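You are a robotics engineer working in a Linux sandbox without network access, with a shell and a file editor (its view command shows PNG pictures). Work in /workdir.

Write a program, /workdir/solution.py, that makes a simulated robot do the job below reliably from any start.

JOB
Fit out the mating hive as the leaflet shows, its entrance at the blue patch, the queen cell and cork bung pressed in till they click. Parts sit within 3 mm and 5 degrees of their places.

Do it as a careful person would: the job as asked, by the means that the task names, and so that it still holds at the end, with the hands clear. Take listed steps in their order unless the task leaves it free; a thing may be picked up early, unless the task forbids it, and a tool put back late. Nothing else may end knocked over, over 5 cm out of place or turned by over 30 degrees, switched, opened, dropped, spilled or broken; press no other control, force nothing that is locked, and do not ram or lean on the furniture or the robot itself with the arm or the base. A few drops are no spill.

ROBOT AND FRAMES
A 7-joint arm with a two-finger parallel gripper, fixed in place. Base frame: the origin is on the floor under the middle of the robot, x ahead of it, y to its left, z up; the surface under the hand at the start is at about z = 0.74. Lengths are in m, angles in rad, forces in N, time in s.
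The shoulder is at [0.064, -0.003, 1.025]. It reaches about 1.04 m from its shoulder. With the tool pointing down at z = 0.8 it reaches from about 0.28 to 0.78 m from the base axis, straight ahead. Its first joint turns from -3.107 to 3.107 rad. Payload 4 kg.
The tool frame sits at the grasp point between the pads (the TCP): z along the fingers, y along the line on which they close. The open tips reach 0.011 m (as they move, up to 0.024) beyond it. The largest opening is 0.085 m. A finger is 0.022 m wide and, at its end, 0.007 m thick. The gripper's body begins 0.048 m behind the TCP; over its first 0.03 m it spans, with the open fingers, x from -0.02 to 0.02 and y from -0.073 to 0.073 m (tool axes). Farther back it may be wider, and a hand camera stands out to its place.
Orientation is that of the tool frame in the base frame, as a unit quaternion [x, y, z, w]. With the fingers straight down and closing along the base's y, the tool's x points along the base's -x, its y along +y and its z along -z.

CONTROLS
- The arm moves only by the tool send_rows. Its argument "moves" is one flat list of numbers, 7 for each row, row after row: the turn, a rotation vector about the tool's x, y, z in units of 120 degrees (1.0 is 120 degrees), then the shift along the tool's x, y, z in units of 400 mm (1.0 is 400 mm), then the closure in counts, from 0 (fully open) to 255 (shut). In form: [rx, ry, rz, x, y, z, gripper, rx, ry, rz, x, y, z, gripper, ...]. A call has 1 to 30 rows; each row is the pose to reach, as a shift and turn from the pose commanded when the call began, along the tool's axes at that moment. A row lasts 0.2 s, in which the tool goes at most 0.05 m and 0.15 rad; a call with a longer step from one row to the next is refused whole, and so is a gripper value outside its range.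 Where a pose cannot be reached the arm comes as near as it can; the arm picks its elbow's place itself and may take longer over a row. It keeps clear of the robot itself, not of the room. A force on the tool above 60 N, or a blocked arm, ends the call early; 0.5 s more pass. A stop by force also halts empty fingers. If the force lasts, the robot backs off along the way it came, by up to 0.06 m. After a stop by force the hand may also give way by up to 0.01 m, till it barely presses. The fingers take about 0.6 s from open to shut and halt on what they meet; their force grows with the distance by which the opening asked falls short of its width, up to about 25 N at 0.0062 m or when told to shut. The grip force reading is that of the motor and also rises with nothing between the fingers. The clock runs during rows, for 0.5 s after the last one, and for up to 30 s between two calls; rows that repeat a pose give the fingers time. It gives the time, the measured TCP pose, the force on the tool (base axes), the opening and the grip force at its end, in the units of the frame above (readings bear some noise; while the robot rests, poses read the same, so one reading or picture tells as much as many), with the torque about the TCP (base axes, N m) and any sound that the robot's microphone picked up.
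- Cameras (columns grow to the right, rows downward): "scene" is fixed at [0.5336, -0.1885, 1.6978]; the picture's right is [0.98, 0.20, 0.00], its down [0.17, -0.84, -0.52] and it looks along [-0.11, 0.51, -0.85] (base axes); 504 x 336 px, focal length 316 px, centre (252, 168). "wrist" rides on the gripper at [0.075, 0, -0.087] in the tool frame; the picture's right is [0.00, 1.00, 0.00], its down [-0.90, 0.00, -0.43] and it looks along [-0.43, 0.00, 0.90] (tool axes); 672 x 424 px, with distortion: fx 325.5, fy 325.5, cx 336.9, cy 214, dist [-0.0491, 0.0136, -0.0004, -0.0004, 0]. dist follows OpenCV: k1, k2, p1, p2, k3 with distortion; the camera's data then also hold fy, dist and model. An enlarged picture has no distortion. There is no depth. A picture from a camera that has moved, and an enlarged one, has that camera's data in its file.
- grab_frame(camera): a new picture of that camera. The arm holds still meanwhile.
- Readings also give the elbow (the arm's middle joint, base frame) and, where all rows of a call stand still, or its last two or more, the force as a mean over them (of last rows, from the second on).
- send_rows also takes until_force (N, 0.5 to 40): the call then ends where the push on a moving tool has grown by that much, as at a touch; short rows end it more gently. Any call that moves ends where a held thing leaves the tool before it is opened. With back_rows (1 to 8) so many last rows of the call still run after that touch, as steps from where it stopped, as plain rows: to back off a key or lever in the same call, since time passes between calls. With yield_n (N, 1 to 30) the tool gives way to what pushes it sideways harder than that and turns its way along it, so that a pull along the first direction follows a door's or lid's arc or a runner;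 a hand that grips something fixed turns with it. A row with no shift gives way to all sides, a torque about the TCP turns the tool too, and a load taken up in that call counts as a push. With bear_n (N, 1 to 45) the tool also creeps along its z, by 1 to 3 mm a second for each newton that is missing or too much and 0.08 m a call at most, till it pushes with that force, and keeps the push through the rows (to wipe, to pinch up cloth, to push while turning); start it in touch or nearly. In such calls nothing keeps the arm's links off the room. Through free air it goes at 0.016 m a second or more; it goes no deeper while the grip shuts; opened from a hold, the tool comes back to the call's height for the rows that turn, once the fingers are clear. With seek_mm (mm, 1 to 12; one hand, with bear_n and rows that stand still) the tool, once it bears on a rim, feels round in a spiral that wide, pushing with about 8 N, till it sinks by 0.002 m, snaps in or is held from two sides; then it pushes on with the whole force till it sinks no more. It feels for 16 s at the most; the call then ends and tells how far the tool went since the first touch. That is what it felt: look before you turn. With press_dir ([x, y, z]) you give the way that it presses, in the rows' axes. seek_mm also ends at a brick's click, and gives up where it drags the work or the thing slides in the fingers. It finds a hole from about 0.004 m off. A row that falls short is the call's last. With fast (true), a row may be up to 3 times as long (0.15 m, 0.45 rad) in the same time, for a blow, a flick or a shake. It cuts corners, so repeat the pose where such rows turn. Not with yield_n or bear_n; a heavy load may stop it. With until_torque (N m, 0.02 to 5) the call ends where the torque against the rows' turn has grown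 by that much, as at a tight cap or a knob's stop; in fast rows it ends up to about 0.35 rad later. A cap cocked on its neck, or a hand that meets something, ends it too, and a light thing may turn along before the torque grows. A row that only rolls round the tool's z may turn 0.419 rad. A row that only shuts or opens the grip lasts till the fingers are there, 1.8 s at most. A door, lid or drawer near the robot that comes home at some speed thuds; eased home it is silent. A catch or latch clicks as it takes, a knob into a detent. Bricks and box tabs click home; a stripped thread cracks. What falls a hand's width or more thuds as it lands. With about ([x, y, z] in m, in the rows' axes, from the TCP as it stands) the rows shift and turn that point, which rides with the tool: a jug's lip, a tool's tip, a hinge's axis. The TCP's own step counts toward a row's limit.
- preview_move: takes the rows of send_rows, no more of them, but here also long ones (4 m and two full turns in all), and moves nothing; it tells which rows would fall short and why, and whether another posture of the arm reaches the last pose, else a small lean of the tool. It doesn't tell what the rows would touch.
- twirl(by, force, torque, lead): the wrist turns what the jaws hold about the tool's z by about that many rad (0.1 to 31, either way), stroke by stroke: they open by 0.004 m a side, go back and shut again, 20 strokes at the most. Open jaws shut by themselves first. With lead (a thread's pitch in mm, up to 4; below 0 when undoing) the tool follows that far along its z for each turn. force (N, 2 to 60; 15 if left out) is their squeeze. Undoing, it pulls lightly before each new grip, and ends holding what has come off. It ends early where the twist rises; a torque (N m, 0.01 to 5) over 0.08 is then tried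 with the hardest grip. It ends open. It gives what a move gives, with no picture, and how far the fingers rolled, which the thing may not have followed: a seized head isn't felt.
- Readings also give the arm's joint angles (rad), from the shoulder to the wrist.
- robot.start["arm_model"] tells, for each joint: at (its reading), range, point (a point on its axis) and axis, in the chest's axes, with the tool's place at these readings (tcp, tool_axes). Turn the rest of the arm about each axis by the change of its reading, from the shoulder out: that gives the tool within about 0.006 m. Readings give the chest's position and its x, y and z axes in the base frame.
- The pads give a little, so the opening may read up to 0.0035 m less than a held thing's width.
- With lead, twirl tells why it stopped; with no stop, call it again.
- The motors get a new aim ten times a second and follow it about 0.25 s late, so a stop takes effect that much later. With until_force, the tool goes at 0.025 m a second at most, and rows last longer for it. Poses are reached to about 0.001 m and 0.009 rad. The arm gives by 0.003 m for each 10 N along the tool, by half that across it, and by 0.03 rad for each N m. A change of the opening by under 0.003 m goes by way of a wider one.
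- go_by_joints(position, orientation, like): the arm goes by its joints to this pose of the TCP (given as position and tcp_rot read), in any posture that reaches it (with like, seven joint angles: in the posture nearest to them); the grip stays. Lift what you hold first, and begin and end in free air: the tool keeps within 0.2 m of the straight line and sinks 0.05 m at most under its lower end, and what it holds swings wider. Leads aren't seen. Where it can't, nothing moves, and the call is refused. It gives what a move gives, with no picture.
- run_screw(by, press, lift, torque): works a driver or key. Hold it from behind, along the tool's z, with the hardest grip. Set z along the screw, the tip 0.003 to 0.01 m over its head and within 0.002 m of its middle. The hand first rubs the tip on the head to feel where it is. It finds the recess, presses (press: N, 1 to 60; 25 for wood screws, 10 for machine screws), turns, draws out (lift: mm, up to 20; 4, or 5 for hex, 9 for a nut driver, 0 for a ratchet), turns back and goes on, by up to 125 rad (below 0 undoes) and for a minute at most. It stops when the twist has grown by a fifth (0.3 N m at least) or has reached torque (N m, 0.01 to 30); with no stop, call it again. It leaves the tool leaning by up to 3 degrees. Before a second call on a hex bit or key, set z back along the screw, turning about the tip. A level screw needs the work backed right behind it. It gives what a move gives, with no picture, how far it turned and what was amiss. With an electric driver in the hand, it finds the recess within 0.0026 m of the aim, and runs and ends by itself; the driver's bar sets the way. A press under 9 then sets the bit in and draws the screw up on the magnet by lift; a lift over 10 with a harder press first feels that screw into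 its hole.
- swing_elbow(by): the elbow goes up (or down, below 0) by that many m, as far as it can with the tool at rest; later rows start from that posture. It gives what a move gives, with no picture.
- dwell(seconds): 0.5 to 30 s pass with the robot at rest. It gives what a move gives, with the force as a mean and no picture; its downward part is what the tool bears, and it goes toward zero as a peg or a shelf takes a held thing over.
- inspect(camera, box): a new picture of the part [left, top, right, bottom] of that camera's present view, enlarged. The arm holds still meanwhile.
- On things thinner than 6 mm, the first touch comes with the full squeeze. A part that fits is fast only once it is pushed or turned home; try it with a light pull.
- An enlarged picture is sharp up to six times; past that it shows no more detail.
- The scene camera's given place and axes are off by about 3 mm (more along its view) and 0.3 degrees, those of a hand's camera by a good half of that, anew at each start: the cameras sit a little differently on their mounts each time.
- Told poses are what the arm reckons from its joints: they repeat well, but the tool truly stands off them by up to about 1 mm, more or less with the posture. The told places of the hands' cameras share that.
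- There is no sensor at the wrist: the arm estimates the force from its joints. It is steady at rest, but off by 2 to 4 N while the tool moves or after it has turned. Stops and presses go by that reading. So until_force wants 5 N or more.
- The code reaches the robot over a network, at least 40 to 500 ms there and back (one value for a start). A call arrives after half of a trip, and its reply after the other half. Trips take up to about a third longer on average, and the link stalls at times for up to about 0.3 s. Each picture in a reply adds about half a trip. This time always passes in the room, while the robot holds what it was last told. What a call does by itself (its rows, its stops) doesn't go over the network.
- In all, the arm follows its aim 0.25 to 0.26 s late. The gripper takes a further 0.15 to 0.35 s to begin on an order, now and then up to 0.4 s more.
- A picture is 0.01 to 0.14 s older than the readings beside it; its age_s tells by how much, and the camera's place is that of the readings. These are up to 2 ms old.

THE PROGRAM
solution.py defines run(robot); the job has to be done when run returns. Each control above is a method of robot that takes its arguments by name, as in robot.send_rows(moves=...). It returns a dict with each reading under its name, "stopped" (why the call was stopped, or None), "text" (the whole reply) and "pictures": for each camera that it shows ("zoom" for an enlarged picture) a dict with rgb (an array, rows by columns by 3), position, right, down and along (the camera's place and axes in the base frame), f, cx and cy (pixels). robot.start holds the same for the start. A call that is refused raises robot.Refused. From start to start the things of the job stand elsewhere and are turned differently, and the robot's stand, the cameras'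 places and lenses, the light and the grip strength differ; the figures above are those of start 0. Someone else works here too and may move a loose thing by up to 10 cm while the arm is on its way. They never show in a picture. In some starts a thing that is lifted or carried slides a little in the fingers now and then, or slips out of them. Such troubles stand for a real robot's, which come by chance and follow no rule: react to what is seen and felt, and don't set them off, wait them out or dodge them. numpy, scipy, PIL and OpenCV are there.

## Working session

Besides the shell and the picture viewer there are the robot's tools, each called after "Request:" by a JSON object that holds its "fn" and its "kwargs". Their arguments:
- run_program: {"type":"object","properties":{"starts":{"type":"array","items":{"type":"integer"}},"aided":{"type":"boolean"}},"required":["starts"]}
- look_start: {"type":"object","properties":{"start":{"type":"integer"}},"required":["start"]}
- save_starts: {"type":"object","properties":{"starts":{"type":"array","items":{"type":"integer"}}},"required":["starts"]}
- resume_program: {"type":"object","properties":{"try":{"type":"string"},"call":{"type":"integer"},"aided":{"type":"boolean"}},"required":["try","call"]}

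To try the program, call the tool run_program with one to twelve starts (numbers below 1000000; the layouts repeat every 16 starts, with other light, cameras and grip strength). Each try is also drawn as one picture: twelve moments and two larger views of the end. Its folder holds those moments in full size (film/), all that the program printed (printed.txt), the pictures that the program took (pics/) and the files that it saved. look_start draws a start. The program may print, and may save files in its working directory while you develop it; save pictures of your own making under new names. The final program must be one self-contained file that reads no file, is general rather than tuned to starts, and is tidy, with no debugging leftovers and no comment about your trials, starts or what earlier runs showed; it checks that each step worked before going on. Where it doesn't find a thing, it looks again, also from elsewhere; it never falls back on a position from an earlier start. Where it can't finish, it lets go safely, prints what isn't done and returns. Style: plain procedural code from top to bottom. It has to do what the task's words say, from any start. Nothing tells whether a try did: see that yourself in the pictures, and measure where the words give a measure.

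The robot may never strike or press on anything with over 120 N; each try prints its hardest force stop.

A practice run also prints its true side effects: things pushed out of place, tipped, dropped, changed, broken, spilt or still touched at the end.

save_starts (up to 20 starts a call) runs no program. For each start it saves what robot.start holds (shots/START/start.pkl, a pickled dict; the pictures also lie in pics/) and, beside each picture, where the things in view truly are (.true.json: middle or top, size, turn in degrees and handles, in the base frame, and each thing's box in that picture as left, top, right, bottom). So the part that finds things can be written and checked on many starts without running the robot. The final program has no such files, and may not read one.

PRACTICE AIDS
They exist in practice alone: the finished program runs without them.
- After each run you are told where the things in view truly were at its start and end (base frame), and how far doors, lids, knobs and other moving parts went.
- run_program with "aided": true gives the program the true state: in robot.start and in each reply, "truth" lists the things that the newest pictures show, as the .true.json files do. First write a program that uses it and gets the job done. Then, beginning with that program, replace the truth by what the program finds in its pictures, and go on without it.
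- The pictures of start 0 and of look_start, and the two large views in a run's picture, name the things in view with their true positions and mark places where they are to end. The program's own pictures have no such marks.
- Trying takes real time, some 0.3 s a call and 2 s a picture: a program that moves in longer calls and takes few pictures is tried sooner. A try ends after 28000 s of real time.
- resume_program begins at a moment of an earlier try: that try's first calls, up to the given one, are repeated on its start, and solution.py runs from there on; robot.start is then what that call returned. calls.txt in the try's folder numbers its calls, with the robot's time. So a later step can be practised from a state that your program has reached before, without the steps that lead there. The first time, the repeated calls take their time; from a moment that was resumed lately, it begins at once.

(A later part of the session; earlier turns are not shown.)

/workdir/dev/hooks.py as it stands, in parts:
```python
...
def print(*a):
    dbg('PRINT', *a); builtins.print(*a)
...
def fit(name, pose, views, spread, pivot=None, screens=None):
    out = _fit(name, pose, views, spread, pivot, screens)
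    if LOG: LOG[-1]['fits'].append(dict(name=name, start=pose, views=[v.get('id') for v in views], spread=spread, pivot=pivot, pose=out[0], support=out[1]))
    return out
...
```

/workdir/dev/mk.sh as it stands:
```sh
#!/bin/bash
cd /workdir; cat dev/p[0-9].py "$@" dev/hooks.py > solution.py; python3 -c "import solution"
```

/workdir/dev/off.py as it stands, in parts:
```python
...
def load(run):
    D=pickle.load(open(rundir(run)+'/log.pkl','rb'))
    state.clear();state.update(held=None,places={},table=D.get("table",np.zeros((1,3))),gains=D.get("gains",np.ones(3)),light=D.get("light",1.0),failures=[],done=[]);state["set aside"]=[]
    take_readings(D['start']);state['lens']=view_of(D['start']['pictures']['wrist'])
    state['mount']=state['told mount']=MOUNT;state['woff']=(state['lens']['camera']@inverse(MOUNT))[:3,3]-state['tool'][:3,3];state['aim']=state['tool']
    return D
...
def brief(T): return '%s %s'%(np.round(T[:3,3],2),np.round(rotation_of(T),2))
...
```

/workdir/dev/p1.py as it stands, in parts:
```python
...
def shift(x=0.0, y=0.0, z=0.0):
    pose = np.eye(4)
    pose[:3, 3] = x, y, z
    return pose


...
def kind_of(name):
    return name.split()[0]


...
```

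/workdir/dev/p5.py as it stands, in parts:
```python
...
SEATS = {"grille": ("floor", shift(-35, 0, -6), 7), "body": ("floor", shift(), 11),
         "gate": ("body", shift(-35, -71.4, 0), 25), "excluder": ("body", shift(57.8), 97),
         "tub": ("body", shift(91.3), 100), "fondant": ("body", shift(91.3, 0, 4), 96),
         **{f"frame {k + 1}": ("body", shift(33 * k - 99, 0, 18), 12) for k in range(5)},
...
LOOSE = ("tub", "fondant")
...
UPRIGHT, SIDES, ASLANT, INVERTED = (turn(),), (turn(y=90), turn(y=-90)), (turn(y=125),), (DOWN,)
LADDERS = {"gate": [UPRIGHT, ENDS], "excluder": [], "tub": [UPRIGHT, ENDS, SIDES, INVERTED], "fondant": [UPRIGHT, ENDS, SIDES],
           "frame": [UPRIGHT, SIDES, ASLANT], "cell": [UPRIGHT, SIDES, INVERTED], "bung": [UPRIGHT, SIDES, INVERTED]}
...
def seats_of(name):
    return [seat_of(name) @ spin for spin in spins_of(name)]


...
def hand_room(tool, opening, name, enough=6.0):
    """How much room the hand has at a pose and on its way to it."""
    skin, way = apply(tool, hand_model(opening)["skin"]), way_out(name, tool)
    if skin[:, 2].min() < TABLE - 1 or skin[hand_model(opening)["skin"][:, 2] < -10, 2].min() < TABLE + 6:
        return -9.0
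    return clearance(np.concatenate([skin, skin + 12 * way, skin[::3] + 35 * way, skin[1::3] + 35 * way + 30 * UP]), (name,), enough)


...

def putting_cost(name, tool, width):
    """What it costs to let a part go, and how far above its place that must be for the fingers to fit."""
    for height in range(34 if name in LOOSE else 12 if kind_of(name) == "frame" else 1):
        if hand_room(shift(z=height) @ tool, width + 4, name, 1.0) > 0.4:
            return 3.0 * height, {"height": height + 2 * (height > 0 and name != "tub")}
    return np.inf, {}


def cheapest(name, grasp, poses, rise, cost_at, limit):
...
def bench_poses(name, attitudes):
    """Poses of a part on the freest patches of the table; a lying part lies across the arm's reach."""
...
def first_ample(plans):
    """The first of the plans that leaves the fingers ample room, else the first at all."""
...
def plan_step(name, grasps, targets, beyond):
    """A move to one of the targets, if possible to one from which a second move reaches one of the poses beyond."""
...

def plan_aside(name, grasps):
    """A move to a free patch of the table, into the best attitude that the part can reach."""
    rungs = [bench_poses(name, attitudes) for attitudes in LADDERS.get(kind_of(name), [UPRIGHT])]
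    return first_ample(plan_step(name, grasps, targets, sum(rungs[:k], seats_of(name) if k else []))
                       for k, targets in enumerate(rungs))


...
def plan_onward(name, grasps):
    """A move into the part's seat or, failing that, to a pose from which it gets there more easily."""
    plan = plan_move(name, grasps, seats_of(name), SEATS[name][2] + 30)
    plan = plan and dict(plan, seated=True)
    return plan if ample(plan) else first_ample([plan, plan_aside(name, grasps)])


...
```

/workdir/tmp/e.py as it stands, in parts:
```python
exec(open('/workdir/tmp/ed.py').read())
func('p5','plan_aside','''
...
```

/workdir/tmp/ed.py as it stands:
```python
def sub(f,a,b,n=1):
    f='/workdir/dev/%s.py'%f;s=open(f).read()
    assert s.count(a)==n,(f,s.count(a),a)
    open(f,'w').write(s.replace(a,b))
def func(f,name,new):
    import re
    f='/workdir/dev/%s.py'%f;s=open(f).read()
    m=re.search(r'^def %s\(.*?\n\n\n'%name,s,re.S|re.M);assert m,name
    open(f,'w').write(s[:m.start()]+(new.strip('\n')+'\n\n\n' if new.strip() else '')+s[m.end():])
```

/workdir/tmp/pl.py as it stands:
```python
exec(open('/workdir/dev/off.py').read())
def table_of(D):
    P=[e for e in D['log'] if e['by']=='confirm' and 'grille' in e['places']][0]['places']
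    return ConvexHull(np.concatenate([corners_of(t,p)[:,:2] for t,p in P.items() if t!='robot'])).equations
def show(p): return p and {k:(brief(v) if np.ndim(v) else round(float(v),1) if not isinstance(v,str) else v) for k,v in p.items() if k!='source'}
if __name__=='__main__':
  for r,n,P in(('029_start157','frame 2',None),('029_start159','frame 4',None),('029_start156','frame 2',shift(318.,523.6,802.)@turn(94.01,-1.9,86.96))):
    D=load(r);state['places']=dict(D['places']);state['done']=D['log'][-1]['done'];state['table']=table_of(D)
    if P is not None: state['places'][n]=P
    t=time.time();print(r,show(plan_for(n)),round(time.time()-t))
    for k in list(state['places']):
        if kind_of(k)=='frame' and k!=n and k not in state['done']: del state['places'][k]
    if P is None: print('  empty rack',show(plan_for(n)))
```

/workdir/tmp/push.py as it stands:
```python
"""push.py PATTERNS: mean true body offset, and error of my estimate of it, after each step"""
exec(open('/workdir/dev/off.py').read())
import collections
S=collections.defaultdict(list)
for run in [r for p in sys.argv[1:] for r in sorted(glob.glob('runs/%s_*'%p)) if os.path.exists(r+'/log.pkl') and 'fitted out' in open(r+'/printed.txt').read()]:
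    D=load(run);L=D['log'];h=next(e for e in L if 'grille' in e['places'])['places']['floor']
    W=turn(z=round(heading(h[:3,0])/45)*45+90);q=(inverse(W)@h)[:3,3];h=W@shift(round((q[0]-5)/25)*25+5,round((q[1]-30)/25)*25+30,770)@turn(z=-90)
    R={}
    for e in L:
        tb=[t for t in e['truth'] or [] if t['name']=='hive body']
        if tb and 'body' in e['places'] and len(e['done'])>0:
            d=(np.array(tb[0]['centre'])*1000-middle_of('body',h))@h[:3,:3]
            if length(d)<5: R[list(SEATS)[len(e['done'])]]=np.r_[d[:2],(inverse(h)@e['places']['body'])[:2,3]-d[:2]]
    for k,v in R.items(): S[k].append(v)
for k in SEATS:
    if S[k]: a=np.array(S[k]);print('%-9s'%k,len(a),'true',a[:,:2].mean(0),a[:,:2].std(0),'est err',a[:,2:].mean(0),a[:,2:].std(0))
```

```bash
cd /workdir && head -c 29000 dev/p4.py
```

```text
# ---------------------------------------------------------------- finding things

SURE = 0.45
CROSS = np.array([(0, 0), (1, 0), (0, 1), (-1, 0), (0, -1)])


def coloured(name, rgb):
    """Which pixels have the thing's colour; burnt-out ones are paler and yellower."""
    balanced = np.where(rgb > 250, 1, np.minimum(rgb * state["gains"] / 255, 1)).astype(np.float32)
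    hue, saturation, value = np.moveaxis(cv2.cvtColor(balanced, cv2.COLOR_RGB2HSV), -1, 0)
    (h0, h1), (s0, s1), (v0, v1) = COLOURS[kind_of(name)]
    burnt = rgb.max(-1) > 245
    return ((((hue - h0) % 360 <= h1 - h0 + 15 * burnt) | (saturation < 0.07)) & (saturation >= s0 - 0.5 * s0 * burnt)
            & (saturation <= s1) & (value >= v0 * state["light"]) & (value <= v1 * state["light"]))


def colours_on(name, pose, view):
    """A row of the colours that a view shows on a thing, and how much of the thing it shows."""
    points = apply(pose, model_of(name)["filling"])
    pixels = project(view, points)[0]
    shown = in_frame(view, pixels)
    shown[shown] = ~hidden(view["camera"][:3, 3], points[shown], view["screens"] + screens_for(name))
    return sample(view["rgb"], pixels[None] * shown[:, None])[:, shown], shown.mean()


def colour_share(name, pose, views):
    """How much of a thing has its colour in the views, and the most of it that one view shows."""
    samples = [colours_on(name, pose, view) for view in views]
    hits = [hit for colours, shown in samples if shown for hit in coloured(name, colours)[0]]
    return (float(np.mean(hits)), max(shown for _, shown in samples)) if hits else (0.0, 0.0)


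def balance_colours(view):
    """Gauge the brightness and colour cast of light and camera on the floor board."""
    logs = np.log((1 + colours_on("floor", state["places"]["floor"], view)[0][0]) / FLOOR_RGB)
    state["gains"] = np.exp(-0.8 * np.median(logs - logs.mean(1, keepdims=True), 0).clip(-0.25, 0.25))
    state["light"] = np.exp(0.5 * np.median(logs.mean(1)))
    dbg('gains', state["gains"], state["light"])


def window_of(view, step, height):
    """The grid cells of a level plane that a view covers, as the first and the one past the last."""
    eye = view["camera"][:3, 3]
    rays = np.c_[(rectangle(0, 1, 0, 1, 0)[:, :2] * view["size"] - view["centre"]) / view["focal"], np.ones(4)]
    rays = rays @ view["camera"][:3, :3].T
    ground = eye[:2] + (rays[:, :2] / np.maximum(-rays[:, 2:], 0.05)).clip(-1.1, 1.1) * max(eye[2] - height, 50)
    return np.floor(ground.min(0) / step).astype(int) - 2, np.ceil(ground.max(0) / step).astype(int) + 2


def plan_of(view, step, height, first, last):
    """The view laid flat on a level grid: its colours, what it sees, and its edges in eight directions and in any."""
    to_camera = inverse(view["camera"]) @ shift(*(first * step), height) @ np.diag([step, step, 1, 1])
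    lens = np.array([[view["focal"], 0, view["centre"][0]], [0, view["focal"], view["centre"][1]], [0, 0, 1]])

    def flat(image):
        return cv2.warpPerspective(image, lens @ to_camera[:3, [0, 1, 3]], (last - first).tolist(),
                                   flags=cv2.INTER_LINEAR | cv2.WARP_INVERSE_MAP, borderMode=cv2.BORDER_REPLICATE)

    blind = np.pad(np.zeros(view["size"][::-1] - 6, np.uint8), 3, constant_values=1)
    for screen, pose, _ in view["screens"]:
        for piece in screen["solids"]:
            corners = project(view, apply(pose, piece["corners"]))[0].clip(-9999, 9999)
            cv2.fillConvexPoly(blind, cv2.convexHull(corners.astype(np.int32)), 1)
    seen = flat(blind) == 0
    shrink = step * view["focal"] / max(view["camera"][2, 3] - height, 50)
    rgb = flat(cv2.GaussianBlur(view["rgb"], (0, 0), 0.3 * shrink))
    dx, dy = (cv2.Scharr(np.log(rgb + 25), -1, *order, scale=1 / 16) for order in ((1, 0), (0, 1)))
    even, odd = (dy * dy - dx * dx).sum(2), -2 * (dx * dy).sum(2)
    power = np.hypot(even, odd) + 1e-9
    strength = 100 * power / (power + 0.01) * seen
    matches = [((even * float(cos(45 * k)) + odd * float(sin(45 * k))) / power * 4 - 2.4).clip(0, 1) for k in range(8)] + [1]
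    return rgb, seen, np.array([cv2.dilate((strength * match).astype(np.uint8), np.ones((2, 2))) for match in matches]) * seen


def mosaic(name, views, step, height, first, last):
    """The mean of the views' plans, from 0 to 100: nine maps of edges and one of the thing's colour."""
    total, count = np.full((10, *(last - first)[::-1]), 15, np.uint16), np.full((last - first)[::-1], 0.4, np.float32)
    for view in views:
        low, high = window_of(view, step, height)
        low, high = np.maximum(low, first), np.minimum(high, last)
        if (high > low).all():
            rgb, seen, edges = plan_of(view, step, height, low, high)
            here = (..., *(slice(a, b) for a, b in zip((low - first)[::-1], (high - first)[::-1])))
            total[:9][here] += edges
            total[9][here] += (coloured(name, rgb) & seen) * np.uint16(100)
            count[here] += seen
    return np.array([(layer / count).astype(np.uint8) for layer in total])


def guesses(name, rest, views, near, reach, count):
    """The likeliest poses of a thing within reach of a point, given how it rests: its tilt and height."""
    shape = model_of(name)
    rest = shift(*-apply(rest, shape["middle"])[:2]) @ rest
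    points, ways = apply(rest, shape["dots"][0]), shape["dots"][1] @ rest[:3, :3].T
    keep = (abs(ways[:, 2]) < 0.95) & ~hidden(apply(rest, shape["middle"]) + 400 * UP, points, [(shape, rest, -0.4)])
    if name in ("body", "tub") and rest[2, 2] > 0.7:
        keep &= shape["dots"][0][:, 2] > shape["high"][2] - 2
    chosen = np.flatnonzero(keep)[np.linspace(0, keep.sum() - 1, min(keep.sum(), 60)).astype(int)]
    points, ways, filling = points[chosen], ways[chosen], apply(rest, shape["filling"][:30])
    top, radius = points[:, 2].max(), length(np.r_[points, filling][:, :2]).max()
    step = 1.5 if radius < 30 else 2.0 if radius < 100 else 4.0 if radius < 200 else 6.0
    levels = np.round(top - 3 * step * np.round((top - points[:, 2]) / (3 * step)))
    depths = [min(levels[levels > z - 2], default=levels.max()) for z in filling[:, 2]]
    halo = circle(radius + 16, 0, count=24 if name == "cell" else 0)
    first, last = ((near[:2] - reach) // step).astype(int), ((near[:2] + reach) // step).astype(int) + 2
    border = int((radius + 16) / step) + 2
    maps = {z: mosaic(name, views, step, z, first - border, last + border) for z in set(levels)}
    columns, rows = last - first
    best, best_yaw, glow = np.zeros((3, rows, columns), np.float32)
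    for x, y, _ in np.rint(halo / step).astype(int) + border:
        glow += maps[levels.min()][9, y:y + rows, x:x + columns]
    for yaw in np.linspace(0, 360, 4 * int(radius / step * 0.8 + 1), endpoint=False):
        edges, tint = np.zeros((2, rows, columns), np.uint16)
        sectors = np.rint((np.degrees(np.arctan2(ways[:, 1], ways[:, 0])) + yaw) / 22.5).astype(int) % 8
        sectors[abs(ways[:, 2]) > 0.3] = 8
        for (x, y, _), z, sector in zip(np.ceil(apply(turn(z=yaw), points) / step).astype(int) + border, levels, sectors):
            edges += maps[z][sector, y:y + rows, x:x + columns]
        for (x, y, _), z in zip(np.rint(apply(turn(z=yaw), filling) / step).astype(int) + border, depths):
            tint += maps[z][9, y:y + rows, x:x + columns]
        score = edges * (tint - glow)
        best_yaw[score > best] = yaw
        np.maximum(best, score, out=best)
    found = []
    for _ in range(count):
        row, column = np.unravel_index(best.argmax(), best.shape)
        found.append((best[row, column] / (1e4 * len(points) * len(filling)),
                      shift(*(step * (first + (column, row)))) @ turn(z=best_yaw[row, column]) @ rest))
        cv2.circle(best, (int(column), int(row)), 6, 0, -1)
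    return found


def rail_at_feeder(pose, views):
    """Whether the body's unbroken pale rail lies at its feeder end, and the gaps for the frames at the other."""
    spots = apply(pose, [(x * end, 59 * side, 96.5) for end in (1, -1) for side in (1, -1) for x in (66, 99, 82.5)])
    votes = 0.0
    for view in views:
        pixels = project(view, spots)[0]
        shown = in_frame(view, pixels) & ~hidden(view["camera"][:3, 3], spots, view["screens"] + screens_for("body"))
        pale = np.log(sample(view["rgb"], pixels[None])[0, :, 2] + 10).reshape(4, 3)
        votes += ((pale @ (0.5, 0.5, -1) + 0.5).clip(-0.5, 0.5) * shown.reshape(4, 3).all(1)) @ (1, 1, -1, -1)
    return votes >= 0


def notch_at_foot(pose, views):
    """Whether the gate's face looks more broken at its foot than at its top."""
    breaks = np.zeros(2)
    for view in views:
        face = 3 * np.sign(apply(inverse(pose), view["camera"][:3, 3])[1])
        spots = apply(pose, [[(x, face, z) for x in (-9, -2, 2, 9)] for z in (3, 49)])
        breaks += np.log(10 + sample(view["rgb"], project(view, spots)[0])).std(1).sum(1)
    return breaks[0] > breaks[1]


def weigh(name, pose, views, spread, pivot=None):
    """Fit a thing in the views that show it best.  Gives a score from 0 to 1, and the pose."""
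    merits = [colour_share(name, pose, [view])[1] * view["focal"] / length(view["camera"][:3, 3] - middle_of(name, pose))
              for view in views]
    views = [views[k] for rank, k in enumerate(np.argsort(merits)[::-1]) if merits[k] > (0.3 if rank < 3 else 0.7) * max(merits)]
    pose, support, _ = fit(name, pose, views, spread, pivot)
    share, shown = colour_share(name, pose, views)
    if (name == "body" and not rail_at_feeder(pose, views)
            or name == "gate" and pose[2, 2] < 0.95 and not notch_at_foot(pose, views)):
        support *= 0.6
    return support * min(1.0, share / (0.4 if name == "cell" else 0.65)) * min(1.0, shown / 0.3), pose


def on_table(point):
    """How far a point lies inside the part of the table that is known to bear things."""
    return -(state["table"] @ np.r_[point[:2], 1]).max()


def search(name, rests, views, near, reach):
    """Poses of a thing in the views with their scores, the likeliest first."""
    size, lean = model_of(name)["size"], 2.0 if name == "excluder" else 0.3
    slack, found = 2.5 + size / 100, []
    spread = (slack, slack, 0.5, lean, lean, np.degrees(2 * slack / size))
    rough = [guesses(name, rest, views, near, reach, 5) for rest in rests]
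    for likeness, pose in [guess for group in rough for guess in group if guess[0] > 0.6 * group[0][0]]:
        middle = shift(*(middle_of(name, pose) if name == "floor" else pose[:3, 3]))
        trials = [middle @ turn(z=yaw) @ inverse(middle) @ pose for yaw in ((0, 180) if name in ONE_WAY_ROUND else (0,))]
        score, pose = best_first(weigh(name, trial, views, spread) for trial in trials)[0]
        if all(length(middle_of(name, pose) - middle_of(name, place)) > 15 for twin, place in state["places"].items()
               if twin != name and kind_of(twin) == kind_of(name)):
            found.append((likeness * score * (1.0 if on_table(middle_of(name, pose)) > -60 else 0.6), score, pose))
    return [(score, pose) for _, score, pose in best_first(found)]


def relocate(name, pose, view, reach):
    """Where a view shows a thing that was at a pose and may have been moved since, with a score."""
    lean = 2.0 if name == "excluder" else 0.6
    found = [weigh(name, pose, [view], (1.2, 1.2, 0.7, lean, lean, 1.2))]
    found += [(score - 0.04, place) for score, place in [weigh(name, pose, [view], (3, 3, 1, lean, lean, 3))]]
    score, nearby = best_first(found)[0]
    if score < 0.75 and name not in RACK:
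        found += [(score - 0.1, place) for score, place in search(name, [pose], [view], middle_of(name, pose), reach)
                  if length(middle_of(name, place) - middle_of(name, nearby)) > 3]
    return best_first(found)[0]


def best_first(items):
    return sorted(items, key=lambda item: -item[0])


def rests_of(name):
    """The ways in which a thing may rest on the table or in its holder."""
    attitudes = [turn(y=tilt) for tilt in ((0, 90, 180) if name in ROUND else (0,))]
    holder = {"gate": 5, "gatehead": 5, "cell": 3, "combs": 8, "frame": 8, "excluder": 8}.get(kind_of(name))
    rests = [resting(name, attitude, TABLE) for attitude in attitudes if name in ROUND or not holder]
    return rests + ([shift(z=TABLE + holder)] if holder else [])


def look_over(point, distance, direction=UP):
    pose = viewpoint(point, distance, direction)
    return pose is not None and travel(pose, 85)


def side_by_side(points, steps):
    """Pictures from places beside the hand.  It keeps its attitude, so that they agree well with each other."""
    centre, skin, views = state["aim"], moving_skin(), []
    for x, y in steps:
        pose = shift(*apply(turn(z=heading(centre[:3, 1])), (x, y, 0))) @ centre
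        way = [blend(state["aim"], pose, share) for share in (0.3, 0.6, 1)]
        if not views or all(posture(step) is not None and free_air(apply(step, skin), 12) for step in way):
            move(pose, rest=1)
            views.append(snap(points, 28))
    return views


def confirm(name, rests, candidates):
    """Look closely at the candidates, at doubtful ones from two sides, till one proves to be the thing.  Note its place."""
    tried = []
    for _, pose in candidates:
        middle = middle_of(name, pose)
        if len(tried) == 4 or any(length(middle - other) < 15 for other in tried):
            continue
        tried.append(middle)
        side = pose[:3, 1] * np.sign(pose[:3, 1] @ (SHOULDER - middle)) if name == "gatehead" else 0
        for aslant in (0, unit(np.cross(UP, SHOULDER - middle))):
            if look_over(middle, 260 + model_of(name)["size"] / 3, UP + 0.45 * (side + aslant)):
                found = best_first(search(name, rests, [snap(corners_of(name, pose), 25)], middle, 20))
                dbg('confirm', name, [(round(s, 2), brief(p)) for s, p in found[:2]])
                if not found or found[0][0] < 0.6 * SURE:
                    break
                if found[0][0] > SURE:
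                    state["places"][name] = found[0][1]
                    return True
    return False


def hunt(name, near, reach):
    """Search for a thing round a point, from more and more places."""
    state["places"].pop(name, None)
    views, rests = [], rests_of(name)
    for k, offset in enumerate([np.zeros(3), *circle(0.7 * reach, 0, count=6)[[0, 2, 4, 1, 3, 5]]]):
        if look_over(np.r_[near[:2], TABLE] + offset, 420):
            views.append(snap())
            if k % 2 == 0 and confirm(name, rests, search(name, rests, views, near, reach)):
                return True
    return False


def find_floor():
    """Sweep the camera round the robot till it sees the floor board, and gauge the camera on it."""
    bearing = polar(state["aim"])[0]
    for swing in (0, -35, 35, -70, 70, -105, 105):
        spot = from_polar((np.clip(bearing + swing, -150, 150), 480, TABLE, 0, 0, 0))[:3, 3]
        if look_over(spot, 520):
            rests = [shift(z=TABLE + FLOOR_HEIGHT)]
            candidates = [found for found in search("floor", rests, [snap()], spot, 450) if found[0] > 0.3]
            if confirm("floor", rests, candidates[:2]):
                return True
    return False


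def find_leaflet(views=()):
    """Find the leaflet behind the hive by its blank margin in the scene picture; views from the hand refine that."""
    view, places = view_of(state["robot"].grab_frame(camera="scene")["pictures"]["scene"]), state["places"]
    rims = [apply(SHEET, rim_of(210 + more, 148.5 + more, 0)) for more in (-9, 12)]
    spots = np.array([(x, y, -FLOOR_HEIGHT) for x in range(-250, 301, 7) for y in range(150, 451, 7)])
    found = []
    for yaw in range(-45, 46, 3):
        inner, outer = (np.log(20 + sample(view["rgb"], project(view, apply(places["floor"], points))[0]))
                        for points in (apply(turn(z=yaw), rim) + spots[:, None] for rim in rims))
        paper = np.median(inner, axis=1, keepdims=True)
        scores = (length(outer - paper).clip(0, 0.4) - length(inner - paper).clip(0, 0.4)).mean(1) / 0.4
        if "leaflet" in places:
            scores += 0.1 * (length(apply(places["floor"], spots) - places["leaflet"][:3, 3]) < 30)
        found += [(scores[k], places["floor"] @ shift(*spots[k]) @ turn(z=yaw)) for k in np.argsort(scores)[-8:]]
    found = best_first(found)[:8]
    dbg('leaflet', round(float(found[0][0]), 2), brief(inverse(places["floor"]) @ found[0][1]))
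    if "leaflet" not in places or length(found[0][1][:3, 3] - places["leaflet"][:3, 3]) >= 30:
        places["leaflet"] = max((fit("leaflet", pose, [view, *views], (10, 10, 0.5, 0.1, 0.1, 2)) for _, pose in found),
                                key=lambda result: result[1])[0]
        dbg('LEAFLET', brief(inverse(places["floor"]) @ places["leaflet"]))


def survey():
    """Look over the whole table and note where everything is."""
    middle = state["places"]["floor"][:3, 3] * (1, 1, 0) + TABLE * UP
    around = shift(*middle) @ turn(z=heading(middle - SHOULDER) - 90)
    views = [snap(corners_of("pads", state["tool"]), 3), snap(corners_of("floor", state["places"]["floor"]))]
    balance_colours(views[1])
    for x, y in ((130, -150), (430, -130), (300, 80), (-220, 150), (-480, 130), (-430, -130), (-130, -150)):
        if look_over(apply(around, (x, y, 0)), 470):
            views.append(snap())
    state["mount"], state["places"]["floor"] = solve_mount(views, state["places"]["floor"])
    dbg('mount', brief(inverse(MOUNT) @ state["mount"]), brief(state["places"]["floor"]))
    views = [dict(view, camera=view["tool"] @ state["mount"]) for view in views[2:]]
    find_leaflet(views)
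    for name in ("body", "roof", "crown", "combs", "tub", "fondant", "gatehead", "grille", "bung", "cell", "block"):
        if name == "bung":
            state["table"] = ConvexHull(np.concatenate(
                [corners_of(thing, pose)[:, :2] for thing, pose in state["places"].items() if thing != "robot"])).equations
        if name == "block" and "cell" in state["places"] and corners_of("cell", state["places"]["cell"])[:, 2].min() > TABLE + 2:
            state["places"][name] = shift(*apply(state["places"]["cell"], -3 * UP)) @ turn(z=heading(state["places"]["floor"][:3, 0]))
            continue
        candidates = search(name, rests_of(name), views, middle, 650)
        if not confirm(name, rests_of(name), candidates[:1 if name == "block" else None]) and name != "block":
            hunt(name, middle, 600)
    if "combs" in state["places"]:
        combs = state["places"].pop("combs")
        combs = max(combs, combs @ turn(z=180),
                    key=lambda pose: weigh("excluder", pose @ RACK["excluder"], views, (2, 2, 0.5, 2, 2, 1))[0])
        for name, place in RACK.items():
            state["places"][name], state["places"]["rack of " + name] = combs @ place, combs @ shift(*place[:3, 3])
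    if "gatehead" in state["places"]:
        state["places"]["stand"] = state["places"]["gate"] = state["places"].pop("gatehead")


# ---------------------------------------------------------------- finding a part that has fallen or been moved

def edge_cloud(name, views):
    """Points in space on edges of a thing's colour that belong to no known thing, from views side by side."""
    first, eye, heights = views[0], views[0]["camera"][:3, 3], np.arange(TABLE - 20, TABLE + 250, 2.0)
    images = [np.log(cv2.GaussianBlur(view["rgb"], (0, 0), 0.8) + 25) for view in views]
    slopes = np.stack([cv2.Scharr(images[0], -1, *axes, scale=30) for axes in ((1, 0), (0, 1))])
    tinted = cv2.dilate(cv2.erode(coloured(name, first["rgb"]).astype(np.uint8), np.ones((2, 2))), np.ones((7, 7)))
    pixels = np.argwhere(cv2.Canny(*slopes.astype(np.int16), 30, 85, L2gradient=True) & tinted)[:, ::-1]
    pixels = pixels[::len(pixels) // 15000 + 1]
    if len(pixels) < 8 or len(views) < 3:
        return np.zeros((0, 3))
    slopes, each = slopes[:, pixels[:, 1], pixels[:, 0]].T, np.arange(len(pixels))
    across = unit(slopes[length(slopes).argmax(0), each])
    patch = np.stack([a * across + b * across[:, ::-1] * (1, -1) for b in (-3, 0, 3) for a in (-4, -1.3, 1.3, 4)], 1)

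    def rises(image, spots):
        return np.diff(sample(image, spots[:, None] + patch).reshape(-1, 3, 4, 3), axis=2).reshape(-1, 27)

    rays = np.c_[(pixels - first["centre"]) / first["focal"], np.ones(len(pixels))] @ first["camera"][:3, :3].T
    layers = eye + rays * ((heights[heights < eye[2] - 90, None] - eye[2]) / np.minimum(rays[:, 2], -0.05))[..., None]
    wanted = rises(images[0], pixels)
    costs = np.array([np.mean([(length(rises(image, project(view, layer)[0]) - wanted) / (length(wanted) + 1e-6)).clip(0, 1)
                               for view, image in zip(views[1:], images[1:])], 0) for layer in layers])
    best = costs.argmin(0)
    rival = np.where(abs(np.arange(len(layers))[:, None] - best) > 12, costs, np.inf).min(0)
    points = layers[best, each][costs[best, each] < np.minimum(0.8 * rival, 0.55)]
    points = points[depth_in_things(points) < -3]
    return points[~hidden(eye, points, [(shape, pose, 3.0) for shape, pose, _ in first["screens"]] + screens_for(name))]


def may_rest(name, pose, slack):
    """Whether a part could lie at a pose: it touches something there, and sinks into nothing but holders."""
    sunk = depth_in_things(apply(pose, model_of(name)["filling"]), ("rack", "stand", "block", "crown"))
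    return (np.percentile(sunk, 90) < slack and depth_in_things(apply(pose, skin_of(name))).max() > -2 * slack
            and (pose[2, 2] > 0 or kind_of(name) in LADDERS))


def shape_gap(name, a, b):
    """How far a part's corners at one pose lie from its nearest corners at another."""
    return length(corners_of(name, a)[:, None] - corners_of(name, b)).min(1).max()


def distinct(name, found, count):
    """The best few findings that differ from each other; each begins with its merit and ends with its pose."""
    chosen, apart = [], 4 + model_of(name)["size"] / 25
    for item in best_first(found):
        if len(chosen) < count and item[0] > 0 and all(shape_gap(name, item[-1], other[-1]) > apart for other in chosen):
            chosen.append(item)
    return chosen


def cloud_guesses(name, views, near, reach):
    """Poses in any attitude that lay a thing's edges on its edge cloud within reach of a point, the likeliest first."""
    shape, dice, cloud = model_of(name), np.random.default_rng(0), edge_cloud(name, views)
    cloud, step = cloud[length(cloud[:, :2] - near[:2]) < reach + shape["size"] / 2], 1 + shape["size"] / 100
    cloud = cloud[np.unique((cloud / step).round(), axis=0, return_index=True)[1]]
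    cloud = dice.permutation(cloud[KDTree(cloud).query(cloud, 5)[0][:, -1] < 4 * step])[:450].astype(np.float32)
    if len(cloud) < 6:
        return []
    slotted = name in ("grille", "excluder")
    targets = np.r_[np.insert(shape["dots"][0], 3, 0, 1), np.insert(shape["dense filling"], 3, 0 if slotted else 5, 1)]
    origin, count = (shape["middle"] - 0.8 * shape["size"]).astype(np.float32), int(1.6 * shape["size"] / step)
    grid = origin + step * np.indices((count,) * 3).reshape(3, -1).T
    nearest = targets[KDTree(targets).query(np.insert(grid, 3, 0, 1), eps=0.2)[1]].astype(np.float32)
    turns = Rotation.random(1200, dice).as_matrix().astype(np.float32)
    close = length(dice.choice(cloud, 1200)[:, None] - cloud) < 0.6 * shape["size"]
    centres = (close @ cloud / close.sum(1)[:, None])[:, None].astype(np.float32)
    anchors = (shape["middle"] + dice.choice(shape["dots"][0], 1200))[:, None].astype(np.float32) / 2
    for blur in np.geomspace(shape["size"] / 5, 1.3 * step, 36).tolist():
        local = (cloud - centres) @ turns + anchors
        cells = ((local - origin) / step + 0.5).astype(np.int32).clip(0, count - 1)
        mates = nearest[(cells[..., 0] * count + cells[..., 1]) * count + cells[..., 2]]
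        weights = np.exp(-(((mates[..., :3] - local) ** 2).sum(2) + mates[..., 3] ** 2) / (2 * blur ** 2))[:, None] + 1e-9
        total = weights.sum(2, keepdims=True)
        centres, anchors = weights @ cloud / total, weights @ mates[..., :3] / total
        left, _, right = np.linalg.svd((cloud - centres).transpose(0, 2, 1) * weights @ (mates[..., :3] - anchors))
        left[:, :, 2] *= np.linalg.det(left @ right)[:, None]
        turns = left @ right
    found = []
    for k in np.argsort(-total.ravel())[:150]:
        pose = shift(*centres[k, 0]) @ turn(*rotation_of(turns[k])) @ shift(*-anchors[k, 0])
        shown = ~hidden(views[0]["camera"][:3, 3], cloud, [(shape, pose, -1.5 * step)])
        found.append((weights[k, 0] @ shown * colour_share(name, pose, views[:1])[0] * may_rest(name, pose, 3 * step), pose))
    return distinct(name, found, 8)


def look_alikes(name, pose):
    """The poses about the same middle in which a part fills much the same space."""
    shape = model_of(name)
    sizes, middle = shape["high"] - shape["low"], shift(*shape["middle"])
    turns = [turn(*vector) for vector in Rotation.create_group("I" if name in ROUND else "O").as_rotvec(degrees=True)]
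    if name in ROUND:
        turns = {tuple(np.rint(10 * one[:3, 2])): one for one in turns}.values()
    return [pose @ middle @ one @ inverse(middle) for one in turns
            if name in ROUND or np.allclose(abs(one[:3, :3]) @ sizes, sizes, rtol=0.25)]


def sightings(name, views, near, reach, likely):
    """The poses in any attitude in which views side by side show a part, with their scores.

    The pose that accounts for the most edges comes first.
    """
    swing = np.degrees((10 if name in ROUND else 6) / model_of(name)["size"])
    rests = [resting(name, attitudes[0], TABLE) for attitudes in LADDERS.get(kind_of(name), []) if name not in ROUND]
    wide_apart, spread = views[:1] + views[1:][-4:], np.array([2, 2, 3, swing, swing, swing])

    def judged(score, pose):
        score *= 1.0 if may_rest(name, pose, 3) else 0.6
        edges = sum(visible_dots(name, pose, view, screens_for(name))[2].sum() for view in wide_apart)
        return score * edges ** 0.4, score, pose

    level = search(name, rests_of(name) + rests, wide_apart, near, reach)[:4]
    level += [weigh(name, pose, wide_apart, (1, 1, 0.5, 0.5, 0.5, 1)) for pose in likely]
    found = [judged(1.06 * score, pose) for score, pose in level]
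    found += [judged(*weigh(name, pose, wide_apart, spread)) for _, pose in level + cloud_guesses(name, views[:5], near, reach)]
    found += [judged(*weigh(name, pose, wide_apart, 2.5 * spread)) for _, _, pose in distinct(name, found, 3)]
    found += [judged(*weigh(name, pose, wide_apart, spread)) for pose in look_alikes(name, best_first(found)[0][2])]
    return [(score, pose) for _, score, pose in distinct(name, found, 3)]


def look_closely(name, pose):
    """Measure a part from near and from many sides.  Note its place if it proves to be there.

    Less proof is asked where that bears out the pose at which it was sighted.
    """
    middle, size = middle_of(name, pose), model_of(name)["size"]
    if not look_over(middle, 240 + size / 3):
        return False
    views = side_by_side(corners_of(name, pose), [*(25 * CROSS), *(min(40 + size / 2, 110) * CROSS[1:])])
    found = sightings(name, views, middle, 25, [pose])
    dbg('  closely', name, len(views), [(round(s, 2), brief(p)) for s, p in found])
    if found and found[0][0] > SURE + 0.08 * (name in LOOSE) - 0.1 * (shape_gap(name, pose, found[0][1]) < 6):
        state["places"][name] = found[0][1]
    return name in state["places"]


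def find_again(name, likely):
    """Look for a part round the first of the likely poses, then farther and farther off."""
    state["places"].pop(name, None)
    dbg('FIND AGAIN', name, brief(likely[0]))
    near, candidates, tried = np.r_[middle_of(name, likely[0])[:2], TABLE + 30], [], []
    around = [spot for spot in near + np.r_[circle(130, 0, count=4), circle(340, 0, count=8)] if on_table(spot) > -60]
    for spot in [near, *around]:
        if not look_over(spot, 380):
            continue
        found = sightings(name, side_by_side(None, 30 * CROSS), spot, 220, likely)
        dbg('  sighted', name, spot.round(), [(round(s, 2), brief(p)) for s, p in found])
        candidates = best_first(candidates + [
            (score - 0.05 * rank - 0.15 * sum(length(middle_of(name, pose) - other) < 15 for other in tried), pose)
            for rank, (score, pose) in enumerate(found)])
        if candidates and candidates[0][0] > 0.6 * SURE:
            tried.append(middle_of(name, candidates[0][1]))
            if look_closely(name, candidates.pop(0)[1]):
                return True
    return False
```

```bash
cd /workdir && tail -c +29001 dev/p4.py; export OMP_NUM_THREADS=1 OPENBLAS_NUM_THREADS=1; python3 tmp/acc.py 040; python3 tmp/push.py 040
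```

```text
est      n 12 mean [ 0.1 -0.2  0.1] sd [1.  0.5] max [1.4 0.9 0.5] >2.5: 0 >3: 0 | vs body max [1.4 1.1] >2.5: 0 >3: 0 []
est0     n 12 mean [-0.1 -1.   0.1] sd [0.4 0.5] max [0.8 1.8 0.6] >2.5: 0 >3: 0 | vs body max [1.8 2.7] >2.5: 2 >3: 1 ['040_168']
grille   n 12 mean [-0.3 -0.  -0.5] sd [0.6 0.3] max [1.3 0.5 0.5] >2.5: 0 >3: 0 | vs body max [2.5 1.4] >2.5: 1 >3: 0 []
body     n 12 mean [0.1 0.2 0. ] sd [1.  0.7] max [1.5 1.  0. ] >2.5: 0 >3: 0 | vs body max [0. 0.] >2.5: 0 >3: 0 []
gate     n 12 mean [0.2 0.3 0. ] sd [1.1 0.6] max [2.  1.2 0. ] >2.5: 0 >3: 0 | vs body max [1.1 1.3] >2.5: 0 >3: 0 []
excluder n 12 mean [-0.8  0.1  0. ] sd [0.7 1. ] max [1.8 1.6 0. ] >2.5: 0 >3: 0 | vs body max [1.9 1.5] >2.5: 0 >3: 0 []
tub      n 12 mean [-0.3  0.4  0. ] sd [0.9 0.6] max [2.3 1.2 0. ] >2.5: 0 >3: 0 | vs body max [1.5 1.4] >2.5: 0 >3: 0 []
fondant  n 12 mean [-0.3  0.2  1. ] sd [1.3 1. ] max [2.8 1.6 1. ] >2.5: 2 >3: 1 | vs body max [2.2 2.1] >2.5: 1 >3: 0 ['040_166']
frame    n 60 mean [-0.1  0.2  0. ] sd [1.1 0.9] max [2.1 2.  0. ] >2.5: 0 >3: 0 | vs body max [1.  1.5] >2.5: 0 >3: 0 []
crown    n 12 mean [ 0.1 -0.2  0. ] sd [1.2 0.9] max [2.  1.6 0. ] >2.5: 0 >3: 0 | vs body max [1.4 1. ] >2.5: 0 >3: 0 []
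cell     n 12 mean [ 0.1 -0.2  0. ] sd [1.  0.9] max [1.5 1.6 0. ] >2.5: 0 >3: 0 | vs body max [1.4 1. ] >2.5: 0 >3: 0 []
bung     n 12 mean [0.2 0.  0. ] sd [1.2 0.7] max [2.  1.2 0. ] >2.5: 0 >3: 0 | vs body max [1.6 1. ] >2.5: 0 >3: 0 []
roof     n 12 mean [-0.3  0.4  0. ] sd [1.3 0.6] max [2.  1.2 0. ] >2.5: 0 >3: 0 | vs body max [1.4 1.4] >2.5: 0 >3: 0 | vs crown [1.4 1.4] []
body      12 true [0.14 0.04] [0.35 0.61] est err [-0.09 -0.13] [0.51 0.58]
gate      12 true [0.14 0.29] [0.35 0.74] est err [ 0.09 -0.01] [0.35 0.38]
excluder  12 true [0.2  0.23] [0.31 0.68] est err [-0.06 -0.6 ] [0.45 0.44]
tub       12 true [0.12 0.11] [0.42 0.76] est err [ 0.14 -0.38] [0.42 0.75]
fondant   12 true [0.98 0.29] [0.34 0.81] est err [-0.83 -0.63] [0.62 0.52]
frame 1   12 true [0.54 0.29] [0.73 0.81] est err [ 0.46 -0.38] [0.73 0.49]
frame 2   12 true [0.49 0.23] [0.83 0.83] est err [-0.03 -0.34] [0.33 0.52]
frame 3   12 true [0.34 0.29] [0.99 0.75] est err [-0.05 -0.38] [0.49 0.47]
frame 4   12 true [0.2  0.23] [1.03 0.7 ] est err [-0.08 -0.35] [0.39 0.37]
frame 5   12 true [0.12 0.23] [1.  0.7] est err [-0.08 -0.36] [0.36 0.47]
crown     12 true [0.12 0.23] [1.  0.7] est err [-0.08 -0.36] [0.36 0.47]
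cell      12 true [0.12 0.23] [1.  0.7] est err [-0.08 -0.36] [0.36 0.47]
bung      12 true [0.12 0.23] [1.  0.7] est err [-0.08 -0.36] [0.36 0.47]
roof      12 true [0.12 0.23] [1.  0.7] est err [-0.08 -0.36] [0.36 0.47]
```

```bash
cd /workdir && export OMP_NUM_THREADS=1 OPENBLAS_NUM_THREADS=1 && python3 - <<'E'
exec(open('/workdir/tmp/ed.py').read())
sub('p5','shift(57.8)','shift(57)')
sub('p5','shift(91.3), 100','shift(91), 100')
sub('p5','shift(91.3, 0, 4)','shift(91, 0, 4)')
func('p5','putting_cost','''
def putting_cost(name, tool, width):
    """What it costs to let a part go, and how far above its place that must be for the fingers to fit."""
    for height in range(37 if name in LOOSE else 12 if kind_of(name) == "frame" else 1):
        if hand_room(shift(z=height) @ tool, width + (8 if name == "fondant" else 4), name, 1.0) > 0.4:
            return 3.0 * height, {"height": height + 2 * (height > 0 and name not in LOOSE)}
    return np.inf, {}
''')
E
cat tmp/plan.py; timeout 500 python3 tmp/plan.py 0,2 2>&1 | grep -i 'fondant\|tub\|exclu'
```

```text
exec(open('/workdir/dev/off.py').read())
LAY=pickle.load(open('tmp/lay.pkl','rb'))
for k in map(int,sys.argv[1].split(',')):
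    state.update(places=dict(LAY[k]),failures=[],done=[]);state['set aside']=[];t0=time.time();out='%2d'%k
    state["table"] = ConvexHull(np.concatenate([corners_of(name, pose)[:, :2] for name, pose in state["places"].items() if name != "robot"])).equations
    for n in SEATS:
        for it in range(4):
            p=plan_for(n)
            if p is None: out+=' | %s NONE'%n;state['places'][n]=seat_of(n);break
            a,b=p['source']@p['pose'],p['target']@p['pose']
            if p['cost']-3*p['height']>25 or not p.get('seated'): out+=' | %s%s c%.0f h%d o%d lean %.0f/%.0f roll %.0f/%.0f'%(p['name'],'' if p.get('seated') else '*',p['cost'],p['height'],p['opening']-p['width'],angle_between(a[:3,2],-UP),angle_between(b[:3,2],-UP),polar(a)[3],polar(b)[3])
            state['set aside']+=[p['name']]*(p['name']!=n);state['places'][p['name']]=p['target'] if not p.get('seated') else seat_of(n)
            if p.get('seated'): state['done'].append(n);break
    print(out,'%.0fs'%(time.time()-t0),flush=True)
```

```bash
cd /workdir && export OMP_NUM_THREADS=1 OPENBLAS_NUM_THREADS=1 && sed "s/>25 or not/>25 or n in LOOSE or not/" tmp/plan.py > tmp/plan2.py && (timeout 550 python3 tmp/plan2.py 0,1,2,3,4,5,6,7 > tmp/o1.txt 2>&1 & timeout 550 python3 tmp/plan2.py 8,9,10,11,12,13,14,15 > tmp/o2.txt 2>&1; wait); cat tmp/o1.txt tmp/o2.txt | sed 's/ lean [0-9/]* roll [-0-9/]*//g'
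```

```text
 0 | tub c63 h21 o14 | fondant c90 h30 o14 17s
 1 | tub c63 h21 o14 | fondant c90 h30 o14 | cell* c60 h0 o9 | cell c56 h0 o14 92s
 2 | gate c28 h0 o14 | tub c64 h21 o14 | fondant c90 h30 o14 | cell* c67 h0 o5 | cell c57 h0 o14 70s
 3 | bung* c14 h0 o14 | tub c63 h21 o14 | fondant c90 h30 o14 | cell* c88 h0 o5 | cell c56 h0 o14 75s
 4 | body c51 h0 o14 | tub c63 h21 o14 | fondant c90 h30 o14 | cell c41 h0 o5 38s
 5 | gate c28 h0 o14 | tub c63 h21 o14 | fondant c91 h30 o14 19s
 6 | tub c63 h21 o14 | fondant c90 h30 o14 19s
 7 | body c34 h0 o14 | tub c63 h21 o14 | fondant c90 h30 o14 15s
 8 | gate c30 h0 o14 | tub c64 h21 o14 | fondant c91 h30 o14 | cell* c57 h0 o14 | cell c56 h0 o14 68s
 9 | tub c64 h21 o14 | fondant c91 h30 o14 15s
10 | gate* c4 h0 o9 | gate* c0 h0 o14 | tub c63 h21 o14 | fondant c91 h30 o14 25s
11 | tub c66 h21 o14 | fondant c90 h30 o14 15s
12 | tub c63 h21 o14 | fondant c90 h30 o14 22s
13 | tub c64 h21 o14 | fondant c91 h30 o14 15s
14 | fondant* c0 h0 o14 | gate c29 h0 o14 | tub c64 h21 o14 | fondant c90 h30 o14 37s
15 | tub c64 h21 o14 | fondant c91 h30 o14 | cell* c41 h0 o9 | cell c55 h0 o14 79s
```

```bash
cd /workdir && grep -E '^(10|14)' tmp/plan_before.txt | cut -c1-300; grep -E '^(10|14)' tmp/o2.txt; grep -E 'PLAN gate' runs/040_start170/dev.txt | cut -c1-400; export OMP_NUM_THREADS=1; python3 - <<'E'
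exec(open('/workdir/dev/off.py').read())
LAY=pickle.load(open('tmp/lay.pkl','rb'))
for k in (10,14):
    print(k,{n:brief(p) for n,p in LAY[k].items() if n in('gate','floor','fondant','tub','roof','crown')})
E
```

```text
10 | fondant* c1 h0 o14 lean 0/0 roll -34/1 | gate c30 h0 o14 lean 16/16 roll 1/178 44s
14 | fondant* c0 h0 o14 lean 0/0 roll 6/-4 | gate c29 h0 o14 lean 16/16 roll -9/171 18s
10 | gate* c4 h0 o9 lean 0/0 roll 1/2 | gate* c0 h0 o14 lean 0/0 roll 2/-2 | tub c63 h21 o14 lean 0/0 roll 7/13 | fondant c91 h30 o14 lean 0/0 roll -34/13 25s
14 | fondant* c0 h0 o14 lean 0/0 roll 6/0 | gate c29 h0 o14 lean 16/16 roll -9/171 | tub c64 h21 o14 lean 0/0 roll 29/7 | fondant c90 h30 o14 lean 0/0 roll 0/7 37s
[200 372s p45] PLAN gate {'pose': '[-0.   0.  52.9] [127.28 127.28   0.  ]', 'width': 44, 'cost': np.float64(8.647453328229608), 'name': 'gate', 'source': '[325.9  -4.8 745. ] [  0.     0.   -90.05]', 'target': '[578.9 270.1 740. ] [  0.   0. -60.]', 'opening': 49, 'room': 2.5, 'height': 0}
[269 480s p62] PLAN gate {'pose': '[ -0.  -14.5  55.1] [-118.71 -118.71  -16.68]', 'width': 44, 'cost': np.float64(20.8793480942093), 'name': 'gate', 'source': '[578.7 270.7 740. ] [  2.3   -1.19 -59.75]', 'target': '[483.7  15.6 769.6] [  0.06   0.17 -89.93]', 'opening': 58, 'room': 6.0, 'height': 0, 'seated': True}
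10 {'tub': '[ 354. -195.  740.] [  -0.   -0. -117.]', 'fondant': '[387. -72. 740.] [  -0.   -0. -136.]', 'gate': '[325.  -5. 745.] [  0.   0. -90.]', 'crown': '[ 374. -446.  740.] [ -0.  -0. -97.]', 'roof': '[379. 372. 740.] [ 0.  0. 89.]', 'floor': '[554.52 -19.6  770.  ] [  0.     0.   -89.97]'}
14 {'tub': '[ 371. -128.  740.] [  0.   0. -83.]', 'fondant': '[348. -16. 740.] [  0.   0. -87.]', 'gate': '[325.  45. 745.] [  0.   0. -90.]', 'crown': '[ 384. -358.  740.] [  0.   0. -89.]', 'roof': '[390. 360. 740.] [ -0.  -0. -93.]', 'floor': '[555.01  30.44 770.  ] [ -0.    -0.   -90.03]'}
```

```bash
cd /workdir && export OMP_NUM_THREADS=1 OPENBLAS_NUM_THREADS=1 && python3 - <<'E'
exec(open('/workdir/tmp/ed.py').read())
func('p5','plan_aside','''
def plan_aside(name, grasps, seats=()):
    """A move to a free patch of the table, into the best attitude that the part can reach."""
    rungs = [bench_poses(name, attitudes) for attitudes in LADDERS.get(kind_of(name), [UPRIGHT])]
    return first_ample(plan_step(name, grasps, targets, sum(rungs[:k], list(seats))) for k, targets in enumerate(rungs))
''')
sub('p5','first_ample([plan, plan_aside(name, grasps)])','first_ample([plan, plan_aside(name, grasps, seats_of(name))])')
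E
(timeout 550 python3 tmp/plan.py 1,2,3,10 > tmp/o1.txt 2>&1 & timeout 550 python3 tmp/plan.py 8,14,15,4 > tmp/o2.txt 2>&1; wait); cat tmp/o1.txt tmp/o2.txt; cat tmp/mc.py
```

```text
 1 | cell* c60 h0 o9 lean 48/42 roll -86/-86 | cell c56 h0 o14 lean 34/56 roll -82/3 77s
 2 | gate c28 h0 o14 lean 16/16 roll -11/170 | cell* c67 h0 o5 lean 48/42 roll 97/81 | cell c57 h0 o14 lean 34/56 roll 77/31 52s
 3 | bung* c14 h0 o14 lean 8/8 roll -4/0 | cell* c88 h0 o5 lean 48/42 roll 9/-67 | cell c56 h0 o14 lean 42/48 roll 106/-1 57s
10 | gate* c4 h0 o9 lean 0/0 roll 1/-2 16s
 8 | gate c30 h0 o14 lean 16/16 roll 1/178 | cell* c57 h0 o14 lean 40/50 roll -7/91 | cell c56 h0 o14 lean 42/48 roll 87/-3 57s
14 | fondant* c0 h0 o14 lean 0/0 roll 6/0 | gate c29 h0 o14 lean 16/16 roll -9/171 29s
15 | cell* c41 h0 o9 lean 0/0 roll 64/-2 | cell c55 h0 o14 lean 42/48 roll 83/-2 61s
 4 | body c51 h0 o14 lean 24/24 roll -1/10 | cell c41 h0 o5 lean 24/24 roll 18/3 34s
"""mc.py seed count kinds: plan chains from random landings"""
__name__='x';exec(open('/workdir/tmp/pl.py').read())
LAY=pickle.load(open('tmp/lay.pkl','rb'))
ATT={'frame':SIDES*3+UPRIGHT+INVERTED,'gate':ENDS,'tub':SIDES+ENDS[:1]+UPRIGHT,'fondant':SIDES*2+ENDS[:1]+UPRIGHT,'cell':(turn(y=76),),'bung':UPRIGHT+INVERTED,'grille':UPRIGHT,'crown':UPRIGHT,'roof':UPRIGHT,'body':UPRIGHT}
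def case(seed,kind):
    g=np.random.default_rng(seed);k=int(g.integers(16));n=kind+(' %d'%g.integers(1,6) if kind=='frame' else '')
    state.update(places=dict(LAY[k]),failures=[],done=[],held=None);state['set aside']=[];P=state['places']
    state["table"]=ConvexHull(np.concatenate([corners_of(a,b)[:,:2] for a,b in P.items() if a!="robot"])).equations
    for m in SEATS:
        if m==n: break
        P[m]=seat_of(m);state['done'].append(m)
    a,b=middle_of(n,P.pop(n)),middle_of(n,seat_of(n))
    for _ in range(5000):
        p=a+(b-a)*g.random()+g.normal(size=3)*45
        T=shift(*p[:2])@turn(z=g.uniform(0,360))@resting(n,ATT[kind][g.integers(len(ATT[kind]))],TABLE)
        if on_table(p)>0 and clearance(np.r_[apply(T,skin_of(n)),apply(T,model_of(n)['filling'])])>0.5: break
    P[n]=T;return k,n
if sys.argv[0].endswith('mc.py'):
  for seed in range(int(sys.argv[1]),int(sys.argv[1])+int(sys.argv[2])):
    for kind in sys.argv[3].split(','):
        k,n=case(seed,kind);P=state['places'];t=time.time();out=[];h=inverse(P['floor'])@P[n];res='LOOP'
        for it in range(7):
            p=plan_for(n)
            if p is None: res='NONE';break
            out.append('%s%d/%.1f/c%.0f'%('' if p['name']==n else p['name'],angle_between(p['target'][:3,2],UP),p['room'],p['cost']))
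            if p.get('seated'): res='ok';break
            T=p['target']
            if kind=='frame' and 100<angle_between(T[:3,2],UP)<170: T=shift(*middle_of(n,T)[:2])@turn(z=heading(T[:3,2]))@resting(n,turn(y=90),TABLE)
            P[p['name']]=T;state['set aside']+=[p['name']]*(p['name']!=n)
        print(res,seed,n,'lay',k,middle_of(n,h).round()[:2],'tilt %d'%angle_between(h[:3,2],UP),out,'%.0fs'%(time.time()-t),flush=True)
```

```bash
cd /workdir && dev/mk.sh && mkdir -p bak/c041 && cp dev/p[0-9].py bak/c041/
```

```text
(no output)
```

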